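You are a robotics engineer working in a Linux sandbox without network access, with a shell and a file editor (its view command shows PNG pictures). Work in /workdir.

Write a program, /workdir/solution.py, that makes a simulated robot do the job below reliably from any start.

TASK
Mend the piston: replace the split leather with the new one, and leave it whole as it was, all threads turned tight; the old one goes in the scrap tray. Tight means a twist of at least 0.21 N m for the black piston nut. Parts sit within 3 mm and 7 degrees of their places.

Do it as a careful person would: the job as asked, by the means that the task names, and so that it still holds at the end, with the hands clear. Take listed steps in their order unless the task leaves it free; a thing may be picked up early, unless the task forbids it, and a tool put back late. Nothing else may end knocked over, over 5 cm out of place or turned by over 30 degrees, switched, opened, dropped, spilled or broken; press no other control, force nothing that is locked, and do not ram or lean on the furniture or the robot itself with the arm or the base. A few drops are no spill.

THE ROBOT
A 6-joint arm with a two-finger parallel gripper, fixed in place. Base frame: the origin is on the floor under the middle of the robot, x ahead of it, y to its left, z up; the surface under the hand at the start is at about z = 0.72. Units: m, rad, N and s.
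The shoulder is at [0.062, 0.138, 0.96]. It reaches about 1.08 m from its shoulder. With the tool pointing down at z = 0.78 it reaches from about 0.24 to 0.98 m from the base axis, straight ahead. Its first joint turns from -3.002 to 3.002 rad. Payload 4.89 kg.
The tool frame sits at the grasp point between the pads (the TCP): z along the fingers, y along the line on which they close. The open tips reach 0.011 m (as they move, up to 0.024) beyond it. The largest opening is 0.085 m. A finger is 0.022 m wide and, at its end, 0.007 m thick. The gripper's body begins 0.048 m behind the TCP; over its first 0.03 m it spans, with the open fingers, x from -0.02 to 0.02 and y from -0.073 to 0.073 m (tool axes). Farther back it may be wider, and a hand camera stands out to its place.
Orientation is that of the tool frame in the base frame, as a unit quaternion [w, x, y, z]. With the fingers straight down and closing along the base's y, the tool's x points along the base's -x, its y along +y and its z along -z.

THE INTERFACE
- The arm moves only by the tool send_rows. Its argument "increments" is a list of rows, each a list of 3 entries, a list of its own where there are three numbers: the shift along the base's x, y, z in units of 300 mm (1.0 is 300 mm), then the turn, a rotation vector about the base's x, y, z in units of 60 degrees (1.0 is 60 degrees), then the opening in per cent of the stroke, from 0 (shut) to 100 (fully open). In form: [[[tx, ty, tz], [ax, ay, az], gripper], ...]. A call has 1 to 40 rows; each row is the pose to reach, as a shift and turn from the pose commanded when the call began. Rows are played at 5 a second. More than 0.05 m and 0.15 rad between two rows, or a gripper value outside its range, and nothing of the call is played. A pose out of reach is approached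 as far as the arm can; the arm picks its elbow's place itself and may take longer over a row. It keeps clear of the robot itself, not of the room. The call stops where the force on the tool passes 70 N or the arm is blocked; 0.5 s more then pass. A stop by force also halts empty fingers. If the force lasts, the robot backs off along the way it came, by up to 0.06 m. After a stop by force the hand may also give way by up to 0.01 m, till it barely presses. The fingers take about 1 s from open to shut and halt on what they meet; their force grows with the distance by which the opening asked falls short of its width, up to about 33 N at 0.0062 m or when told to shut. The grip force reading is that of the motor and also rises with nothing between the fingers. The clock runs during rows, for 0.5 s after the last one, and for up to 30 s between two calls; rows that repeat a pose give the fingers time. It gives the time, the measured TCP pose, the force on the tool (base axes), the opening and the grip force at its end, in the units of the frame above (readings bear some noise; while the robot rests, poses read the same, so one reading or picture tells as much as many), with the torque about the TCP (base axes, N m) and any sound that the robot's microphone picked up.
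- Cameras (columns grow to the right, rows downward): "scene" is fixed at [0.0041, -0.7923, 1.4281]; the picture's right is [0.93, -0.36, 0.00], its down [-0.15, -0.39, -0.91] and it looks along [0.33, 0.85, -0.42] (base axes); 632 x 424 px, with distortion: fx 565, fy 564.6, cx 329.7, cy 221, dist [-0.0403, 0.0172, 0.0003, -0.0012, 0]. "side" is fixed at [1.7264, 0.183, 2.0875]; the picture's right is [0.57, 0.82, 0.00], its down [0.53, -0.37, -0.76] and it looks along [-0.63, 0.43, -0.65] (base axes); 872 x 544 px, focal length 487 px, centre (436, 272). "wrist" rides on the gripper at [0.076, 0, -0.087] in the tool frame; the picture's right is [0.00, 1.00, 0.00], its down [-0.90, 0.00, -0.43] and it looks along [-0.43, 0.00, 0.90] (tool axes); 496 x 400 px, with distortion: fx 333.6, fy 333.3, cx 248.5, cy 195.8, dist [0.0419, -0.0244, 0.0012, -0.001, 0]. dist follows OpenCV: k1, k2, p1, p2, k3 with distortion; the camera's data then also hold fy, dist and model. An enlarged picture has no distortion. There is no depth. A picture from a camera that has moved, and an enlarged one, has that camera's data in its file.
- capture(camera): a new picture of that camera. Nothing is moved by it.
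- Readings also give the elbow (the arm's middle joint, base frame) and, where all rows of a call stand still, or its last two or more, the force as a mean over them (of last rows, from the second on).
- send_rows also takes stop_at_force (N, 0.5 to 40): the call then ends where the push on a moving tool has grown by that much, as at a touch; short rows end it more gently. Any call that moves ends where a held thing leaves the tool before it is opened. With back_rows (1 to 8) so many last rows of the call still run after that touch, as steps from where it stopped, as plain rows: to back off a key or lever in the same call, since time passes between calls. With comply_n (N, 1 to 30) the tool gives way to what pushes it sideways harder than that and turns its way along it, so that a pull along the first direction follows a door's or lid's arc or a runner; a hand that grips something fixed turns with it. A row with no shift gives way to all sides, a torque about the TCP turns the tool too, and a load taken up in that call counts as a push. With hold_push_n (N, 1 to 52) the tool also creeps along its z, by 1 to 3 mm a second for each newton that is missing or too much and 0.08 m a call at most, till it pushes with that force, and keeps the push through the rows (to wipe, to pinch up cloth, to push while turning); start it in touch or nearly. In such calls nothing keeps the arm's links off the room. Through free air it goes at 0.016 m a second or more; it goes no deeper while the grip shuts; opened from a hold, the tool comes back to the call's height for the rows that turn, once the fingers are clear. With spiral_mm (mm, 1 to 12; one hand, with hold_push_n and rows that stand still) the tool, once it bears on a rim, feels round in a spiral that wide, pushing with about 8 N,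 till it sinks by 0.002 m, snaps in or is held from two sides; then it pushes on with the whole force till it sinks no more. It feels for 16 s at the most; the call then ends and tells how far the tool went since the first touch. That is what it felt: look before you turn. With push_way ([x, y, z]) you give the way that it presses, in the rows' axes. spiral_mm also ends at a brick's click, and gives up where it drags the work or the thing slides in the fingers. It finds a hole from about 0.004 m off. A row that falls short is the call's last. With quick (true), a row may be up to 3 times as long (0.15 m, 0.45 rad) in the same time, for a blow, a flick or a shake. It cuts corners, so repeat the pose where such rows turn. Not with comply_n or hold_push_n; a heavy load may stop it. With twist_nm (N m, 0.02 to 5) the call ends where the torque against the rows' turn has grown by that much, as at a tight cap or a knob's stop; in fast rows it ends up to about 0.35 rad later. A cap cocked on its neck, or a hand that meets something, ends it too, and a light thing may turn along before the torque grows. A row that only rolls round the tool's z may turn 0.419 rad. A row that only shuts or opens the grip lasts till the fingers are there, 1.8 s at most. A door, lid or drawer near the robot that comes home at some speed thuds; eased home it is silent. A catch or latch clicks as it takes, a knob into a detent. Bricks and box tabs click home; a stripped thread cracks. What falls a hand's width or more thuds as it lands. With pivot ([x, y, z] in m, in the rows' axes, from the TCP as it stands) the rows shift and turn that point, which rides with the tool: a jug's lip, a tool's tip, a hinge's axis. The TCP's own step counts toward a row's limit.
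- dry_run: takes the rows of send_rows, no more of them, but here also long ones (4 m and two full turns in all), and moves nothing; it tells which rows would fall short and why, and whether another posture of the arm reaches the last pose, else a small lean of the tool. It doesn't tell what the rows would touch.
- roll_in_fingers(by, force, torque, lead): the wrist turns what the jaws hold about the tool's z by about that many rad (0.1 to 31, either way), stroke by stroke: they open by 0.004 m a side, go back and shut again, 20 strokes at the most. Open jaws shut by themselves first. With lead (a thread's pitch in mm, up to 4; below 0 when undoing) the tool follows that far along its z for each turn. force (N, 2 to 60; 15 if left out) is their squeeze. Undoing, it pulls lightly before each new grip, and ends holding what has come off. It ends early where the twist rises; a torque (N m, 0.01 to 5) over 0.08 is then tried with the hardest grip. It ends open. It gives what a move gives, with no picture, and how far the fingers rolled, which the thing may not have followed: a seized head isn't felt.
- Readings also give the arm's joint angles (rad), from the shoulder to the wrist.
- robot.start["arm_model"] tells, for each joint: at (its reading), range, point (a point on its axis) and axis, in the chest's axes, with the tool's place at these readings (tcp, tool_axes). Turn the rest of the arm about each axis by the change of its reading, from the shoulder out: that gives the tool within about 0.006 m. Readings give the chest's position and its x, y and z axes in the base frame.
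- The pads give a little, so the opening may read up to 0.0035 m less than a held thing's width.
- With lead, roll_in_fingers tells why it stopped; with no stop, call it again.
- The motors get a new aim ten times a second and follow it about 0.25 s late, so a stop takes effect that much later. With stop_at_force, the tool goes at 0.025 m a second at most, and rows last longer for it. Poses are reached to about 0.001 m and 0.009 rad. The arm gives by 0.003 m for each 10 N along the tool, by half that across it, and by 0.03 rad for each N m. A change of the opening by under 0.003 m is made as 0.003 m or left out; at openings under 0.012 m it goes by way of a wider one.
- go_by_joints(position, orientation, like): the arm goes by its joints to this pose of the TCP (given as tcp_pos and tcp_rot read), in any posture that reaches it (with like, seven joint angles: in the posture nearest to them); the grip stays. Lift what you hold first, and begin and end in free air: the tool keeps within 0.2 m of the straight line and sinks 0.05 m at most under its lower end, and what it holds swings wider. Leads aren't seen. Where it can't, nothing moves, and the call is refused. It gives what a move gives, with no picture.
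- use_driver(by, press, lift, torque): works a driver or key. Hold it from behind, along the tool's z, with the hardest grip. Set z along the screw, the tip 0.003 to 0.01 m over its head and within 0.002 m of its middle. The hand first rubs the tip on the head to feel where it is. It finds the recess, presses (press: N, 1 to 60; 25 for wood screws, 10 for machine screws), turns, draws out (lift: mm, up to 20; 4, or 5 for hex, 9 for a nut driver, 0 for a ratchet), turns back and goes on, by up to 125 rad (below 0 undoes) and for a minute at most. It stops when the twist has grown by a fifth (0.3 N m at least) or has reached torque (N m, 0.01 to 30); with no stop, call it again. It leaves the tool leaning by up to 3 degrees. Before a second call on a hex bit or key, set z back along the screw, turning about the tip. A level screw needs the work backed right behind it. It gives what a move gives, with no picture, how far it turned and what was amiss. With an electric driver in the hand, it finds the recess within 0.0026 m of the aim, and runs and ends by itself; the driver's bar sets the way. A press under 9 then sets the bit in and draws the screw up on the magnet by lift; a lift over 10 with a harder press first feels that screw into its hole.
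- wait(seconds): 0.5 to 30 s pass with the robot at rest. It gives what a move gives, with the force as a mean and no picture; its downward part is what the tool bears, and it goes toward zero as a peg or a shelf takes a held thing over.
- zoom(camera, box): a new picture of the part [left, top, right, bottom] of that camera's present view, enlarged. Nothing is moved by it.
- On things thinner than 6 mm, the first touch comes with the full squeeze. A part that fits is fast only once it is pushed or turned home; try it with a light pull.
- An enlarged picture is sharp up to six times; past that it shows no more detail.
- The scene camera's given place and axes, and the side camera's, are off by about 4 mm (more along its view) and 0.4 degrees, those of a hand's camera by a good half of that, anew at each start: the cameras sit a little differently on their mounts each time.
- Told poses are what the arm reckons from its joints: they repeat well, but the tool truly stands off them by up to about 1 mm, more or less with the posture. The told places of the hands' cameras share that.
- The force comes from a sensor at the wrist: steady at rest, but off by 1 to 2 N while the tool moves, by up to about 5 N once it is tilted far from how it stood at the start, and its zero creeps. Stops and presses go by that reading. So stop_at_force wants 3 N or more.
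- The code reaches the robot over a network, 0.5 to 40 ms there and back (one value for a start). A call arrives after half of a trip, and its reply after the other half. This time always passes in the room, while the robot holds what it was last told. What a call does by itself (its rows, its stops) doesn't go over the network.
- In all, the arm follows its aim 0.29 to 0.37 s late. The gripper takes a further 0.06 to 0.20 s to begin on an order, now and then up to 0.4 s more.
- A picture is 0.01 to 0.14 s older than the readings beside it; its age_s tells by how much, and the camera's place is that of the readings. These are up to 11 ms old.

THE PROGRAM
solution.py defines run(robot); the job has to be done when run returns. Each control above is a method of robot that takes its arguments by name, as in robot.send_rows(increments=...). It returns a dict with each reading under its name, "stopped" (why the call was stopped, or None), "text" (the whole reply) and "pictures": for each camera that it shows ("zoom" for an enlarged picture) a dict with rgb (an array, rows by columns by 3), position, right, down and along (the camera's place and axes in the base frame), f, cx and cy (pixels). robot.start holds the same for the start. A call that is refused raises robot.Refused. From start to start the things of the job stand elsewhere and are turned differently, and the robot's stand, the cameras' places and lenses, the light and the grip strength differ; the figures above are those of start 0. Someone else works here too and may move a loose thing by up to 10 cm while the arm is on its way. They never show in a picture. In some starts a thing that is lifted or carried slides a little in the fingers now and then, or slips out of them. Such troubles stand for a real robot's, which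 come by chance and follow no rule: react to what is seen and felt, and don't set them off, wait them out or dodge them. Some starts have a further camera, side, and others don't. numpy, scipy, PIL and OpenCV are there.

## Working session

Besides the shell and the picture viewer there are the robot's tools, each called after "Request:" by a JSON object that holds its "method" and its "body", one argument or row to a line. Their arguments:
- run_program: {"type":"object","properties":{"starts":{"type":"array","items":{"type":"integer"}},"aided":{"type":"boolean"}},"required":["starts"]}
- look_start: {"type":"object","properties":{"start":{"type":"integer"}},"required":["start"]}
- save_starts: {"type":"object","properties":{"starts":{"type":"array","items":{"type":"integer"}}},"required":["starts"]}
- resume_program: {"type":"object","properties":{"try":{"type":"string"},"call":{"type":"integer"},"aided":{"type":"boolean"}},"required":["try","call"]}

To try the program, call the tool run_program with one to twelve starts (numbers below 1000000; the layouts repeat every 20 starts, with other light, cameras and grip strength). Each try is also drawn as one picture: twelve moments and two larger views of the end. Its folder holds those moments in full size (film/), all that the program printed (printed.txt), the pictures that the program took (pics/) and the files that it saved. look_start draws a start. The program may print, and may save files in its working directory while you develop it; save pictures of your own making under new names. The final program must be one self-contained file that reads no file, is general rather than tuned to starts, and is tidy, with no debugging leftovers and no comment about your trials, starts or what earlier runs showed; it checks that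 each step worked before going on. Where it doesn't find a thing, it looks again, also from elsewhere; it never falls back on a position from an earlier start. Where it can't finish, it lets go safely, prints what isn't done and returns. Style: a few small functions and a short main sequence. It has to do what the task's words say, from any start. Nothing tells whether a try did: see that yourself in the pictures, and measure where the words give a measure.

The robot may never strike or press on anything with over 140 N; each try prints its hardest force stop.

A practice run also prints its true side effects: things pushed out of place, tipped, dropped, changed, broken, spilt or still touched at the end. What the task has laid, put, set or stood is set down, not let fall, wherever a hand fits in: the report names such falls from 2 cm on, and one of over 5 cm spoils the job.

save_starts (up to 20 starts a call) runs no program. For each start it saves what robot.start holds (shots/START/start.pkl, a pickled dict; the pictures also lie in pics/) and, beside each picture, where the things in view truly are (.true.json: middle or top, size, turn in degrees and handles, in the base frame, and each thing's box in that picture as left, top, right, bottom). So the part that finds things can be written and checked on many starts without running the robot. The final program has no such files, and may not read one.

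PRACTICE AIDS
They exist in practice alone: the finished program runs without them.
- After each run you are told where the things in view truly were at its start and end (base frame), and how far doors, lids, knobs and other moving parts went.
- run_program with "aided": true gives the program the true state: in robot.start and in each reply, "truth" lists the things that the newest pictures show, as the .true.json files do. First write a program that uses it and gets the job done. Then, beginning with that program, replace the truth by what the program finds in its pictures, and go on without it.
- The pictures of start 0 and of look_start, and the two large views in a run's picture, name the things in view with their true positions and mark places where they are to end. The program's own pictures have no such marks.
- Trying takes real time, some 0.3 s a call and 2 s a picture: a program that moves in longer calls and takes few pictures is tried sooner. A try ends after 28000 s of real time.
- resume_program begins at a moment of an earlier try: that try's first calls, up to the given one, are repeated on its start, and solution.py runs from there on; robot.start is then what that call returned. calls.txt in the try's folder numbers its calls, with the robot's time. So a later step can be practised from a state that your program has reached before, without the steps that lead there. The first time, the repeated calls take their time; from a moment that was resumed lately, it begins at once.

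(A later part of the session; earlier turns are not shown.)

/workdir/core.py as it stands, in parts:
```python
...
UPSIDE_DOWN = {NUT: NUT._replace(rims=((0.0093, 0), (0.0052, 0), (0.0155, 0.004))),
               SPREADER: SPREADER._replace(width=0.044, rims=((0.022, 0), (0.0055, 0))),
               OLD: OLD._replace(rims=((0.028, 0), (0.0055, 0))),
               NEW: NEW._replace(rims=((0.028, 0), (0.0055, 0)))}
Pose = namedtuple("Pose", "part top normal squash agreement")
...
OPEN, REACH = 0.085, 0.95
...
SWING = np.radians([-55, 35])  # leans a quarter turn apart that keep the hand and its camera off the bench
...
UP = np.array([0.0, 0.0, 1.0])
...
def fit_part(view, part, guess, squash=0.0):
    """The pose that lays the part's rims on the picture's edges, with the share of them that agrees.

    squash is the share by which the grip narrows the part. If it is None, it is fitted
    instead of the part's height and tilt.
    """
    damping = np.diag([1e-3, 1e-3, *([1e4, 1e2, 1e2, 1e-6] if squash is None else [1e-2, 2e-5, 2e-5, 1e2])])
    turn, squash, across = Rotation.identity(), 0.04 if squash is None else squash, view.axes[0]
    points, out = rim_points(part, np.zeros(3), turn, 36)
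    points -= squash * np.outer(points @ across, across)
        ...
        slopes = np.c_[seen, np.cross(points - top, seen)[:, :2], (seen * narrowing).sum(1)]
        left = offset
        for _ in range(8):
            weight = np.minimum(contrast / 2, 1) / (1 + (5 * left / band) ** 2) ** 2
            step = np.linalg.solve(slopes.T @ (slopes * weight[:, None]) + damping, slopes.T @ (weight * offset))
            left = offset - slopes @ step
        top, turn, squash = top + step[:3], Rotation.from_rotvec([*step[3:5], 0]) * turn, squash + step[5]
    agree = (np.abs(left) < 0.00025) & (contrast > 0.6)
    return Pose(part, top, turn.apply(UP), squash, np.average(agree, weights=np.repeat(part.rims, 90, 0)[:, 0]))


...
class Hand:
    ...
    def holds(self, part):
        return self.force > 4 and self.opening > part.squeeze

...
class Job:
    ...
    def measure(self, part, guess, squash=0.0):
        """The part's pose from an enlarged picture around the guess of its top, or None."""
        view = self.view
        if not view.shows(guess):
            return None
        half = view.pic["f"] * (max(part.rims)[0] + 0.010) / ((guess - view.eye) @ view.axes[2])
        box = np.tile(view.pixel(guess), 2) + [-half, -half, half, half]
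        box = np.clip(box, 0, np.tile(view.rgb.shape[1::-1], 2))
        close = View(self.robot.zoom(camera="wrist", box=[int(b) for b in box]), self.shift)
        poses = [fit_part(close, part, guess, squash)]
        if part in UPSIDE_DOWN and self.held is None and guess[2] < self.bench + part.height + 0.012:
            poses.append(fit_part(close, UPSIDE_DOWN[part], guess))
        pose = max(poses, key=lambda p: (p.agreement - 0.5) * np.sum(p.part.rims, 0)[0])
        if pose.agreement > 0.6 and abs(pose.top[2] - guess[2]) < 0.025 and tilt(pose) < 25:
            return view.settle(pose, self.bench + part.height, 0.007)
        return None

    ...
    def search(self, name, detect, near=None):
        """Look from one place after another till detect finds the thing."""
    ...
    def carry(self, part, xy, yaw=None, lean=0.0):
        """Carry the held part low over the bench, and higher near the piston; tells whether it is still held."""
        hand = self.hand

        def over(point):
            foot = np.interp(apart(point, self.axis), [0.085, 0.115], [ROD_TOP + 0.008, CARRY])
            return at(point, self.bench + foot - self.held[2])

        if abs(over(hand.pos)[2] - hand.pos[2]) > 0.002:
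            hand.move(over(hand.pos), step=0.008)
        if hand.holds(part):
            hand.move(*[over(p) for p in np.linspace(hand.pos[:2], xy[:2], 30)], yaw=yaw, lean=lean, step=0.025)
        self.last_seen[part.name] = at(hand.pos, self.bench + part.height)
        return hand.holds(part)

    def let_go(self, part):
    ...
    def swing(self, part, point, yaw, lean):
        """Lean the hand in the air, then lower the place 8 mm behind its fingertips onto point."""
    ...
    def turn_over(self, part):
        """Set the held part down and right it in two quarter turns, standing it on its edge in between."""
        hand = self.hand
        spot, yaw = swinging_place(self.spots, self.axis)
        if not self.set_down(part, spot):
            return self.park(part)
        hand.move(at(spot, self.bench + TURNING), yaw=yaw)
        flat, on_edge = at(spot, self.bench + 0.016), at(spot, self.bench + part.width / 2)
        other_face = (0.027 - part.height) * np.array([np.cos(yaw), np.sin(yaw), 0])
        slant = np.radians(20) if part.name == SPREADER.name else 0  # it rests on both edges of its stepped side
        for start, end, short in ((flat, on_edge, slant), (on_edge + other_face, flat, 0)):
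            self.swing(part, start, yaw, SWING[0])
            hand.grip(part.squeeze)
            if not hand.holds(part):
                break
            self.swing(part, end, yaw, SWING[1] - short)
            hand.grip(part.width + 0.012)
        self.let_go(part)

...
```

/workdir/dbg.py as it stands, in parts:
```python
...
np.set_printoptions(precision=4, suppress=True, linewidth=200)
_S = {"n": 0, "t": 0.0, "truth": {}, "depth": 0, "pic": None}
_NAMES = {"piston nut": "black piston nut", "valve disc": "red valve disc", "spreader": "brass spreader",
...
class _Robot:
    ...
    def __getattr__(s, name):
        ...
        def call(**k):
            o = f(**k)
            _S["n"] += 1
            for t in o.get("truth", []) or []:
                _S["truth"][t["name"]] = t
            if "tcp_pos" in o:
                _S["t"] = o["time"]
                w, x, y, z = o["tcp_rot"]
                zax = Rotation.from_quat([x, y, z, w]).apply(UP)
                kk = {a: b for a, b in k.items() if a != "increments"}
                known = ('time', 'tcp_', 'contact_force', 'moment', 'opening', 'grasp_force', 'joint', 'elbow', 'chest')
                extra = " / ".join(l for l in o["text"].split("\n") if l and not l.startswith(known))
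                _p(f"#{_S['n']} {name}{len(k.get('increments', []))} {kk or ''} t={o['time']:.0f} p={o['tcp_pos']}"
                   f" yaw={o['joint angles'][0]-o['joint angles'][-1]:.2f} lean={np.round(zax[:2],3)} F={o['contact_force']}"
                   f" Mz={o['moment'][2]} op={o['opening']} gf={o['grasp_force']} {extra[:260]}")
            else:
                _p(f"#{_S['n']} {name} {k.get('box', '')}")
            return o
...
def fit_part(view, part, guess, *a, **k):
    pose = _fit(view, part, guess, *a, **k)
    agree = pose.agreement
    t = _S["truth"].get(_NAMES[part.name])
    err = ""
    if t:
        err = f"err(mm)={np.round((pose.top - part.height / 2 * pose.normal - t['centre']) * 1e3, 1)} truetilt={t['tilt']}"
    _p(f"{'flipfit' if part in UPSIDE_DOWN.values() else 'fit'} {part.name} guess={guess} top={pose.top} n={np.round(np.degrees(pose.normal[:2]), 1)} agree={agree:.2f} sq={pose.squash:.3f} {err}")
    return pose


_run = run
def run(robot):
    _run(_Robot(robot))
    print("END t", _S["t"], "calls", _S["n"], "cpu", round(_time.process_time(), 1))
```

```bash
cd /workdir && python - <<'E'
s=open('core.py').read()
def rep(a,b):
    global s
    assert s.count(a)==1,(a,s.count(a))
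    s=s.replace(a,b)
rep('''            if not hand.holds(part):
                break
            self.swing(part, end, yaw, SWING[1] - short)
''','''            if hand.holds(part):
                self.swing(part, end, yaw, SWING[1] - short)
            if not hand.holds(part):
                break
''')
rep("with the share of them that agrees.","with the share of each rim that agrees.")
rep('''    return Pose(part, top, turn.apply(UP), squash, np.average(agree, weights=np.repeat(part.rims, 90, 0)[:, 0]))
''','''    return Pose(part, top, turn.apply(UP), squash, agree.reshape(-1, 90).mean(1))


def support(pose, share):
    """By how much the fitted rims agree with the picture beyond that share of their length."""
    return np.array(pose.part.rims)[:, 0] @ (pose.agreement - share)
''')
rep('''        poses = [fit_part(close, part, guess, squash)]
        if part in UPSIDE_DOWN and self.held is None and guess[2] < self.bench + part.height + 0.012:
            poses.append(fit_part(close, UPSIDE_DOWN[part], guess))
        pose = max(poses, key=lambda p: (p.agreement - 0.5) * np.sum(p.part.rims, 0)[0])
        if pose.agreement > 0.6 and''','''        pose = fit_part(close, part, guess, squash)
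        if part in UPSIDE_DOWN and self.held is None and guess[2] < self.bench + part.height + 0.012:
            other = fit_part(close, UPSIDE_DOWN[part], guess)
            if other.agreement.min() > 0.5 and support(other, 0.5) > support(pose, 0.5):
                pose = other
        if support(pose, 0.6) > 0 and''')
open('core.py','w').write(s)
d=open('dbg.py').read()
d=d.replace("    agree = pose.agreement\n","    agree = np.average(pose.agreement, weights=np.array(part.rims)[:, 0])\n")
d=d.replace("sq={pose.squash:.3f} {err}","sq={pose.squash:.3f} {err} {np.round(pose.agreement, 1)}")
d=d.replace('''            o = f(**k)
''','''            dropped = False
            if name == "send_rows" and CHAOS and _S.get("gf", 0) > 4 and "stop_at_force" not in k and len(k["increments"]) > 4 \\
                    and _S["drops"] < 4 and _S["rng"].random() < CHAOS:
                rows = k["increments"]
                i = int(_S["rng"].integers(1, len(rows) - 1))
                k["increments"] = rows[:i] + [[r[0], r[1], min(100.0, 100 * (_S["op"] + 0.012) / OPEN)] for r in rows[i:i + 3]]
                dropped = True
                _S["drops"] += 1
            o = f(**k)
            if dropped:
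                o["stopped"] = o["stopped"] or "dropped"
                o["text"] += "\\nDROP: the held thing left the tool"
            if "grasp_force" in o:
                _S["gf"], _S["op"] = o["grasp_force"], o["opening"]
''')
d=d.replace('''_S = {"n": 0,''','''CHAOS = 0.0
_S = {"drops": 0, "n": 0,''')
d=d.replace('''    _run(_Robot(robot))
''','''    _S["rng"] = np.random.default_rng(int(robot.start["pictures"]["wrist"]["rgb"].sum()))
    _run(_Robot(robot))
''')
open('dbg.py','w').write(d)
E
cat > mk.sh <<'E'
#!/bin/bash
cd /workdir && cat core.py dbg.py | sed "s/^CHAOS = 0.0/CHAOS = ${1:-0.0}/" > solution.py && python -c "import solution" && echo built
E
./mk.sh 0.25
```

```text
built
```

Request:
{"method": "run_program", "body": {
  "starts": [32,33,34,35,36,37,38,39],
  "aided": true
}}

```text
start 32: the program ran to its end; ended at 707 s after 286 calls; force stops 0; side effects: none; picture: runs/030_start32/film.png
truly, at the start (base frame, m): new leather middle [0.716, 0.404, 0.726], turned 46.0 degrees; brass spreader middle [0.63, 0.37, 0.748], turned -90.0 degrees; red valve disc middle [0.63, 0.37, 0.763], turned -90.0 degrees; black piston nut middle [0.63, 0.37, 0.775], turned -90.0 degrees; split leather middle [0.63, 0.37, 0.741], turned -90.0 degrees; scrap top [0.459, 0.071, 0.724], turned -109.0 degrees; blue dripper middle [0.624, 0.592, 0.743], turned -90.0 degrees
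truly, at the end (base frame, m): new leather middle [0.631, 0.37, 0.741], turned 36.0 degrees; brass spreader middle [0.631, 0.37, 0.748], turned -91.0 degrees; red valve disc middle [0.631, 0.37, 0.763], turned 1.0 degrees; black piston nut middle [0.63, 0.37, 0.775], turned 61.0 degrees; split leather middle [0.458, 0.07, 0.73], turned -101.0 degrees; scrap top [0.459, 0.071, 0.724], turned -109.0 degrees; pump piston leaflet middle [0.884, 0.334, 0.853], turned -94.0 degrees; blue dripper middle [0.624, 0.592, 0.743], turned -90.0 degrees; blue dripper middle [0.668, 0.592, 0.743], turned -90.0 degrees; red dripper middle [0.712, 0.592, 0.743], turned -90.0 degrees; white stopper middle [0.756, 0.592, 0.739], turned -90.0 degrees; red dripper middle [0.624, 0.638, 0.743], turned -90.0 degrees; green dripper middle [0.668, 0.638, 0.743], turned -90.0 degrees; white stopper middle [0.712, 0.638, 0.739], turned -90.0 degrees; red dripper middle [0.756, 0.638, 0.743], turned -90.0 degrees
The piston is mended and the split leather is in the scrap tray.
END t 707.2 calls 286 cpu 4.8

start 33: the program ran to its end; ended at 372 s after 184 calls; force stops 0; side effects: none; picture: runs/030_start33/film.png
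truly, at the start (base frame, m): new leather middle [0.592, 0.191, 0.726], turned -23.0 degrees; brass spreader middle [0.73, 0.27, 0.748], turned -90.0 degrees; red valve disc middle [0.73, 0.27, 0.763], turned -90.0 degrees; black piston nut middle [0.73, 0.27, 0.775], turned -90.0 degrees; split leather middle [0.73, 0.27, 0.741], turned -90.0 degrees; scrap top [0.6, -0.109, 0.724], turned -109.0 degrees; scrap tray middle [0.6, -0.109, 0.731], turned -109.0 degrees
truly, at the end (base frame, m): new leather middle [0.592, 0.191, 0.726], turned -23.0 degrees; brass spreader middle [0.73, 0.27, 0.748], turned -90.0 degrees; red valve disc middle [0.603, 0.275, 0.736], turned -93.0 degrees; black piston nut middle [0.612, 0.296, 0.727], turned 31.0 degrees; split leather middle [0.73, 0.27, 0.741], turned -90.0 degrees; scrap top [0.6, -0.109, 0.724], turned -109.0 degrees; bee house leaflet middle [0.801, -0.28, 0.853], turned 90.0 degrees; scrap tray middle [0.6, -0.109, 0.731], turned -109.0 degrees; short wall middle [1.015, -0.146, 0.771], turned 180.0 degrees; long wall middle [1.015, -0.118, 0.771], turned 180.0 degrees; short wall middle [1.015, -0.09, 0.771], turned 180.0 degrees; bee house floor middle [1.028, -0.28, 0.783], turned 90.0 degrees; wire guard middle [1.015, -0.062, 0.771], turned 180.0 degrees
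Not finished: the valve disc is nowhere to be seen.
END t 372.2 calls 184 cpu 4.9

start 34: the program ran to its end; ended at 394 s after 220 calls; force stops 0; side effects: none; picture: runs/030_start34/film.png
truly, at the start (base frame, m): new leather middle [0.859, 0.158, 0.726], turned -48.0 degrees; brass spreader middle [0.78, 0.32, 0.748], turned -90.0 degrees; red valve disc middle [0.78, 0.32, 0.763], turned -90.0 degrees; black piston nut middle [0.78, 0.32, 0.775], turned -90.0 degrees; split leather middle [0.78, 0.32, 0.741], turned -90.0 degrees; scrap top [0.654, -0.017, 0.724], turned -122.0 degrees; scrap tray middle [0.654, -0.017, 0.731], turned -122.0 degrees
truly, at the end (base frame, m): new leather middle [0.859, 0.158, 0.726], turned -48.0 degrees; brass spreader middle [0.644, 0.239, 0.73], turned -90.0 degrees; red valve disc middle [0.696, 0.313, 0.725], turned 134.0 degrees; black piston nut middle [0.66, 0.32, 0.727], turned 57.0 degrees; split leather middle [0.681, 0.046, 0.74], turned -99.0 degrees; scrap top [0.654, -0.017, 0.724], turned -122.0 degrees
Not finished: the split leather is nowhere to be seen.
END t 394.3 calls 220 cpu 6.1

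start 35: the program ran to its end; ended at 754 s after 311 calls; force stops 0; side effects: none; picture: runs/030_start35/film.png
truly, at the start (base frame, m): new leather middle [0.734, 0.162, 0.726], turned -130.0 degrees; brass spreader middle [0.68, 0.37, 0.748], turned -90.0 degrees; red valve disc middle [0.68, 0.37, 0.763], turned -90.0 degrees; black piston nut middle [0.68, 0.37, 0.775], turned -90.0 degrees; split leather middle [0.68, 0.37, 0.741], turned -90.0 degrees; scrap top [0.569, 0.123, 0.724], turned -121.0 degrees; scrap tray middle [0.569, 0.123, 0.731], turned -121.0 degrees; bee house leaflet middle [0.751, -0.18, 0.853], turned 90.0 degrees
truly, at the end (base frame, m): new leather middle [0.679, 0.37, 0.741], turned 146.0 degrees; brass spreader middle [0.68, 0.37, 0.748], turned -90.0 degrees; red valve disc middle [0.68, 0.37, 0.763], turned -90.0 degrees; black piston nut middle [0.68, 0.37, 0.775], turned 56.0 degrees; split leather middle [0.569, 0.126, 0.73], turned -120.0 degrees; scrap top [0.569, 0.123, 0.724], turned -121.0 degrees; blue dripper middle [0.674, 0.592, 0.743], turned -90.0 degrees; blue dripper middle [0.718, 0.592, 0.743], turned -90.0 degrees; red dripper middle [0.762, 0.592, 0.743], turned -90.0 degrees; pump piston leaflet middle [0.997, 0.397, 0.853], turned -86.0 degrees; white stopper middle [0.806, 0.592, 0.739], turned -90.0 degrees; red dripper middle [0.674, 0.638, 0.743], turned -90.0 degrees; green dripper middle [0.718, 0.638, 0.743], turned -90.0 degrees; white stopper middle [0.762, 0.638, 0.739], turned -90.0 degrees; scrap tray middle [0.569, 0.123, 0.731], turned -121.0 degrees; red dripper middle [0.806, 0.638, 0.743], turned -90.0 degrees
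The piston is mended and the split leather is in the scrap tray.
END t 754.1 calls 311 cpu 5.5

start 36: the program ran to its end; ended at 681 s after 276 calls; force stops 0; side effects: none; picture: runs/030_start36/film.png
truly, at the start (base frame, m): new leather middle [0.73, 0.006, 0.726], turned 98.0 degrees; brass spreader middle [0.73, 0.22, 0.748], turned -90.0 degrees; red valve disc middle [0.73, 0.22, 0.763], turned -90.0 degrees; black piston nut middle [0.73, 0.22, 0.775], turned -90.0 degrees; split leather middle [0.73, 0.22, 0.741], turned -90.0 degrees; scrap top [0.548, -0.153, 0.724], turned -117.0 degrees
truly, at the end (base frame, m): new leather middle [0.731, 0.22, 0.741], turned 98.0 degrees; brass spreader middle [0.731, 0.22, 0.748], turned -90.0 degrees; red valve disc middle [0.73, 0.22, 0.763], turned -81.0 degrees; black piston nut middle [0.73, 0.22, 0.775], turned 53.0 degrees; split leather middle [0.548, -0.155, 0.73], turned -106.0 degrees; scrap top [0.548, -0.153, 0.724], turned -117.0 degrees; blue dripper middle [0.724, 0.442, 0.743], turned -90.0 degrees; blue dripper middle [0.768, 0.442, 0.743], turned -90.0 degrees; red dripper middle [0.812, 0.442, 0.743], turned -90.0 degrees; white stopper middle [0.856, 0.442, 0.739], turned -90.0 degrees; red dripper middle [0.724, 0.488, 0.743], turned -90.0 degrees; green dripper middle [0.768, 0.488, 0.743], turned -90.0 degrees; pump piston leaflet middle [1.066, 0.243, 0.853], turned -95.0 degrees; white stopper middle [0.812, 0.488, 0.739], turned -90.0 degrees; red dripper middle [0.856, 0.488, 0.743], turned -90.0 degrees
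The piston is mended and the split leather is in the scrap tray.
END t 681.2 calls 276 cpu 5.2

start 37: the program ran to its end; ended at 432 s after 232 calls; force stops 0; side effects: none; picture: runs/030_start37/film.png
truly, at the start (base frame, m): new leather middle [0.826, 0.36, 0.726], turned -35.0 degrees; brass spreader middle [0.73, 0.32, 0.748], turned -90.0 degrees; red valve disc middle [0.73, 0.32, 0.763], turned -90.0 degrees; black piston nut middle [0.73, 0.32, 0.775], turned -90.0 degrees; split leather middle [0.73, 0.32, 0.741], turned -90.0 degrees; scrap top [0.737, 0.095, 0.724], turned -124.0 degrees
truly, at the end (base frame, m): new leather middle [0.826, 0.36, 0.726], turned -35.0 degrees; brass spreader middle [0.585, 0.374, 0.733], turned -135.0 degrees; red valve disc middle [0.595, 0.239, 0.725], turned -90.0 degrees; black piston nut middle [0.611, 0.32, 0.727], turned 63.0 degrees; split leather middle [0.586, 0.371, 0.726], turned -140.0 degrees; scrap top [0.737, 0.095, 0.724], turned -124.0 degrees; bee house leaflet middle [0.801, -0.23, 0.853], turned 90.0 degrees; short wall middle [1.015, -0.096, 0.771], turned -180.0 degrees; bee house floor middle [1.029, -0.23, 0.783], turned 90.0 degrees; long wall middle [1.015, -0.068, 0.771], turned -180.0 degrees
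Not finished: the split leather is nowhere to be seen.
END t 431.8 calls 232 cpu 8.0

start 38: the program ran to its end; ended at 767 s after 337 calls; force stops 0; side effects: none; picture: runs/030_start38/film.png
truly, at the start (base frame, m): new leather middle [0.838, 0.046, 0.726], turned 75.0 degrees; brass spreader middle [0.73, 0.27, 0.748], turned -90.0 degrees; red valve disc middle [0.73, 0.27, 0.763], turned -90.0 degrees; black piston nut middle [0.73, 0.27, 0.775], turned -90.0 degrees; split leather middle [0.73, 0.27, 0.741], turned -90.0 degrees; scrap top [0.55, -0.093, 0.724], turned -56.0 degrees
truly, at the end (base frame, m): new leather middle [0.73, 0.27, 0.741], turned 74.0 degrees; brass spreader middle [0.731, 0.27, 0.748], turned -91.0 degrees; red valve disc middle [0.73, 0.27, 0.763], turned -121.0 degrees; black piston nut middle [0.73, 0.27, 0.775], turned 24.0 degrees; split leather middle [0.549, -0.094, 0.73], turned -55.0 degrees; scrap top [0.55, -0.093, 0.724], turned -56.0 degrees; pump piston leaflet middle [1.02, 0.263, 0.853], turned -93.0 degrees; blue dripper middle [0.724, 0.492, 0.743], turned -90.0 degrees; blue dripper middle [0.768, 0.492, 0.743], turned -90.0 degrees; red dripper middle [0.812, 0.492, 0.743], turned -90.0 degrees; white stopper middle [0.856, 0.492, 0.739], turned -90.0 degrees; red dripper middle [0.724, 0.538, 0.743], turned -90.0 degrees; green dripper middle [0.768, 0.538, 0.743], turned -90.0 degrees; white stopper middle [0.812, 0.538, 0.739], turned -90.0 degrees; red dripper middle [0.856, 0.538, 0.743], turned -90.0 degrees
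The piston is mended and the split leather is in the scrap tray.
END t 767.5 calls 337 cpu 5.9

start 39: the program ran to its end; ended at 560 s after 369 calls; force stops 0; side effects: pp nut on the floor; picture: runs/030_start39/film.png
truly, at the start (base frame, m): new leather middle [0.707, 0.168, 0.726], turned -54.0 degrees; brass spreader middle [0.78, 0.27, 0.748], turned -90.0 degrees; red valve disc middle [0.78, 0.27, 0.763], turned -90.0 degrees; black piston nut middle [0.78, 0.27, 0.775], turned -90.0 degrees; split leather middle [0.78, 0.27, 0.741], turned -90.0 degrees; scrap top [0.644, -0.021, 0.724], turned -111.0 degrees
truly, at the end (base frame, m): new leather middle [0.78, 0.27, 0.741], turned -54.0 degrees; brass spreader middle [0.78, 0.27, 0.748], turned -90.0 degrees; red valve disc middle [0.78, 0.27, 0.763], turned -91.0 degrees; black piston nut middle [-0.717, -1.954, 0.016], turned 61.0 degrees; split leather middle [0.643, -0.02, 0.73], turned -82.0 degrees; scrap top [0.644, -0.021, 0.724], turned -111.0 degrees
Not finished: the piston nut is nowhere to be seen.
END t 560.0 calls 369 cpu 8.5
```

```bash
cd /workdir && cp core.py core_v4.py && python - <<'E'
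import glob,re
for d in sorted(glob.glob('runs/030_start*')):
    L=open(d+'/log.txt').read().split('\n'); print(d[5:])
    ax=[l for l in L if '<calibrate' in l][0].split('axis')[1].split('bench')[0]
    for i,l in enumerate(L):
        if 'left the tool' in l:
            c=re.search(r'#(\d+)',l).group(1); p=l.split(' p=')[1].split(']')[0]
            nxt=next((m for m in L[i:] if '<locate' in m or 'search' in m),'').strip()[:80]
            tt=next((m for m in L[i:] if m.strip().startswith('fit')),'')
            print('  ',c,'DROP' if 'DROP' in l else 'real',p,'axis',ax,tt.strip()[4:16],tt[tt.find('err'):tt.find('err')+45],'|',nxt)
E
ls runs/030_start33/pics | wc -l
```

```text
030_start32
   74 DROP [0.631, 0.3694, 0.8133 axis  [0.6304 0.3696]  valve disc g err(mm)=[ -5.6  -0.7 -39.2] truetilt=0 [0.4 0 | <locate Pose(valve disc [0.6309 0.3698 0.768 ] tilt 0.1)
   86 DROP [0.6293, 0.3695, 0.8139 axis  [0.6304 0.3696]  valve disc g err(mm)=[ -4.5   2.3 -39. ] truetilt=0 [0.4 0 | <locate Pose(valve disc [0.6306 0.3696 0.7682] tilt 0.4)
   99 DROP [0.5326, 0.3106, 0.7782 axis  [0.6304 0.3696]  valve disc g err(mm)=[-22.9  15.7  -2.9] truetilt=180 [0.4 | <locate Pose(valve disc [0.5481 0.3024 0.7306] tilt 0.0)
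   118 DROP [0.6309, 0.3693, 0.8014 axis  [0.6304 0.3696]  spreader gue err(mm)=[ -2.1  -0.1 -20.8] truetilt=0 [0.3 0 | <locate Pose(spreader [0.6302 0.3692 0.7583] tilt 0.2)
030_start33
   77 DROP [0.5392, 0.2679, 0.7763 axis  [0.7303 0.2701]  valve disc g err(mm)=[-60.9  -6.2 -12.4] truetilt=38 [0.4  | >search valve disc detect [0.5392 0.2678]
030_start34
   75 DROP [0.6794, 0.2611, 0.7765 axis  [0.7807 0.3196]  valve disc g err(mm)=[-14.7 -43.8   4.7] truetilt=180 [0.4 | <locate Pose(valve disc [0.6973 0.3121 0.73  ] tilt 0.0)
   115 DROP [0.7808, 0.3197, 0.8112 axis  [0.7807 0.3196]  split leathe err(mm)=[ 10.4  -0.3 -17.1] truetilt=0 [0.9 0 | <locate Pose(split leather [0.7811 0.3188 0.747 ] tilt 0.1)
   130 DROP [0.6543, -0.0173, 0.7729 axis  [0.7807 0.3196]  split leathe err(mm)=[-21.  -55.5 -14. ] truetilt=37 [0.4  | >search split leather detect [ 0.6543 -0.0168]
030_start35
   91 DROP [0.6802, 0.3704, 0.809 axis  [0.68   0.3702]  spreader gue err(mm)=[ -2.8   1.1 -18.5] truetilt=0 [0.3 0 | <locate Pose(spreader [0.6811 0.3708 0.7585] tilt 0.4)
   103 DROP [0.6794, 0.3698, 0.8227 axis  [0.68   0.3702]  spreader gue err(mm)=[ -1.6   3.2 -18.9] truetilt=0 [0.3 0 | <locate Pose(spreader [0.6803 0.3697 0.7584] tilt 0.3)
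   116 DROP [0.5441, 0.4603, 0.786 axis  [0.68   0.3702]  spreader gue err(mm)=[-60.4  47.1   3.8] truetilt=0 [0.3 0 | <locate Pose(spreader [0.5968 0.4232 0.7407] tilt 0.0)
   165 DROP [0.7278, 0.1628, 0.7766 axis  [0.68   0.3702]  new leather  err(mm)=[0.8 0.7 0.3] truetilt=0 [1. 1. 1.] | <locate Pose(new leather [0.7336 0.1617 0.7327] tilt 0.0)
030_start36
   57 DROP [0.6412, 0.2207, 0.8097 axis  [0.7306 0.2203]  piston nut g err(mm)=[66.2 57.   5.6] truetilt=0 [0.4 0.4] | <locate Pose(piston nut [0.5723 0.1642 0.7355] tilt 0.0)
   80 DROP [0.6327, 0.2449, 0.795 axis  [0.7306 0.2203]  valve disc g err(mm)=[-21.7  15.3   3.9] truetilt=0 [0.3 0 | <locate Pose(valve disc [0.6517 0.2371 0.7305] tilt 0.0)
   99 DROP [0.7302, 0.2201, 0.8237 axis  [0.7306 0.2203]  spreader gue err(mm)=[ -0.9  -0.4 -21.1] truetilt=0 [0.3 0 | <locate Pose(spreader [0.7302 0.2199 0.7588] tilt 0.7)
   132 DROP [0.7306, 0.2202, 0.8033 axis  [0.7306 0.2203]  split leathe err(mm)=[ 10.9   0.  -17.1] truetilt=0 [0.9 0 | <locate Pose(split leather [0.73   0.22   0.7474] tilt 0.6)
030_start37
   91 DROP [0.7311, 0.3201, 0.8236 axis  [0.7305 0.3201]  spreader gue err(mm)=[ -1.    2.2 -20.2] truetilt=0 [0.2 0 | <locate Pose(spreader(flipped) [0.8239 0.36   0.7305] tilt 0.8)
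   143 DROP [0.5688, 0.3987, 0.7745 axis  [0.7305 0.3201]  split leathe err(mm)=[-6.8 20.5 -2. ] truetilt=0 [0.3 0.3  | >search scrap tray <lambda> [0.7373 0.0956]
030_start38
   77 real [0.6024, 0.1896, 0.7752 axis  [0.7304 0.2695]  valve disc g err(mm)=[-0.   0.2 -0.4] truetilt=0 [1. 1.] | <locate Pose(valve disc [0.6    0.1892 0.7296] tilt 0.0)
   92 DROP [0.7305, 0.2699, 0.8148 axis  [0.7304 0.2695]  spreader gue err(mm)=[ -1.6   2.2 -22. ] truetilt=0 [0.3 0 | <locate Pose(spreader [0.7298 0.2694 0.7578] tilt 0.1)
   125 DROP [0.7301, 0.2694, 0.8024 axis  [0.7304 0.2695]  split leathe err(mm)=[  9.9   0.4 -18.1] truetilt=0 [0.9 0 | <locate Pose(split leather [0.7306 0.2692 0.7463] tilt 0.1)
   185 DROP [0.5464, 0.251, 0.7669 axis  [0.7304 0.2695]  new leather  err(mm)=[ 0.1  0.1 -0.2] truetilt=0 [1. 1. 1. | <locate Pose(new leather [0.5462 0.2511 0.7316] tilt 0.0)
   242 DROP [0.6673, 0.3943, 0.7852 axis  [0.7304 0.2695]  spreader gue err(mm)=[ 0.7 -0.  -0.6] truetilt=0 [0.9 1.   | <locate Pose(spreader [0.6657 0.394  0.7396] tilt 0.0)
030_start39
   74 DROP [0.7799, 0.27, 0.8136 axis  [0.78   0.2699]  valve disc g err(mm)=[ -5.9   3.2 -33.2] truetilt=0 [0.4 0 | <locate Pose(valve disc [0.7802 0.2703 0.7679] tilt 0.4)
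   103 DROP [0.7796, 0.2694, 0.8223 axis  [0.78   0.2699]  spreader gue err(mm)=[ -2.3  -0.9 -18.8] truetilt=0 [0.3 0 | <locate Pose(spreader [0.78   0.27   0.7581] tilt 0.1)
   138 DROP [0.6943, 0.0887, 0.7746 axis  [0.78   0.2699]  split leathe err(mm)=[-20.8 -53.2 -11. ] truetilt=0 [0.4 0 | >search split leather detect [0.7261 0.153 ]
   277 DROP [0.78, 0.2696, 0.8155 axis  [0.78   0.2699]  piston nut g err(mm)=[1138.9 1606.9  714.9] truetilt=90 [0 | >search piston nut detect [0.78   0.2699]
204
```

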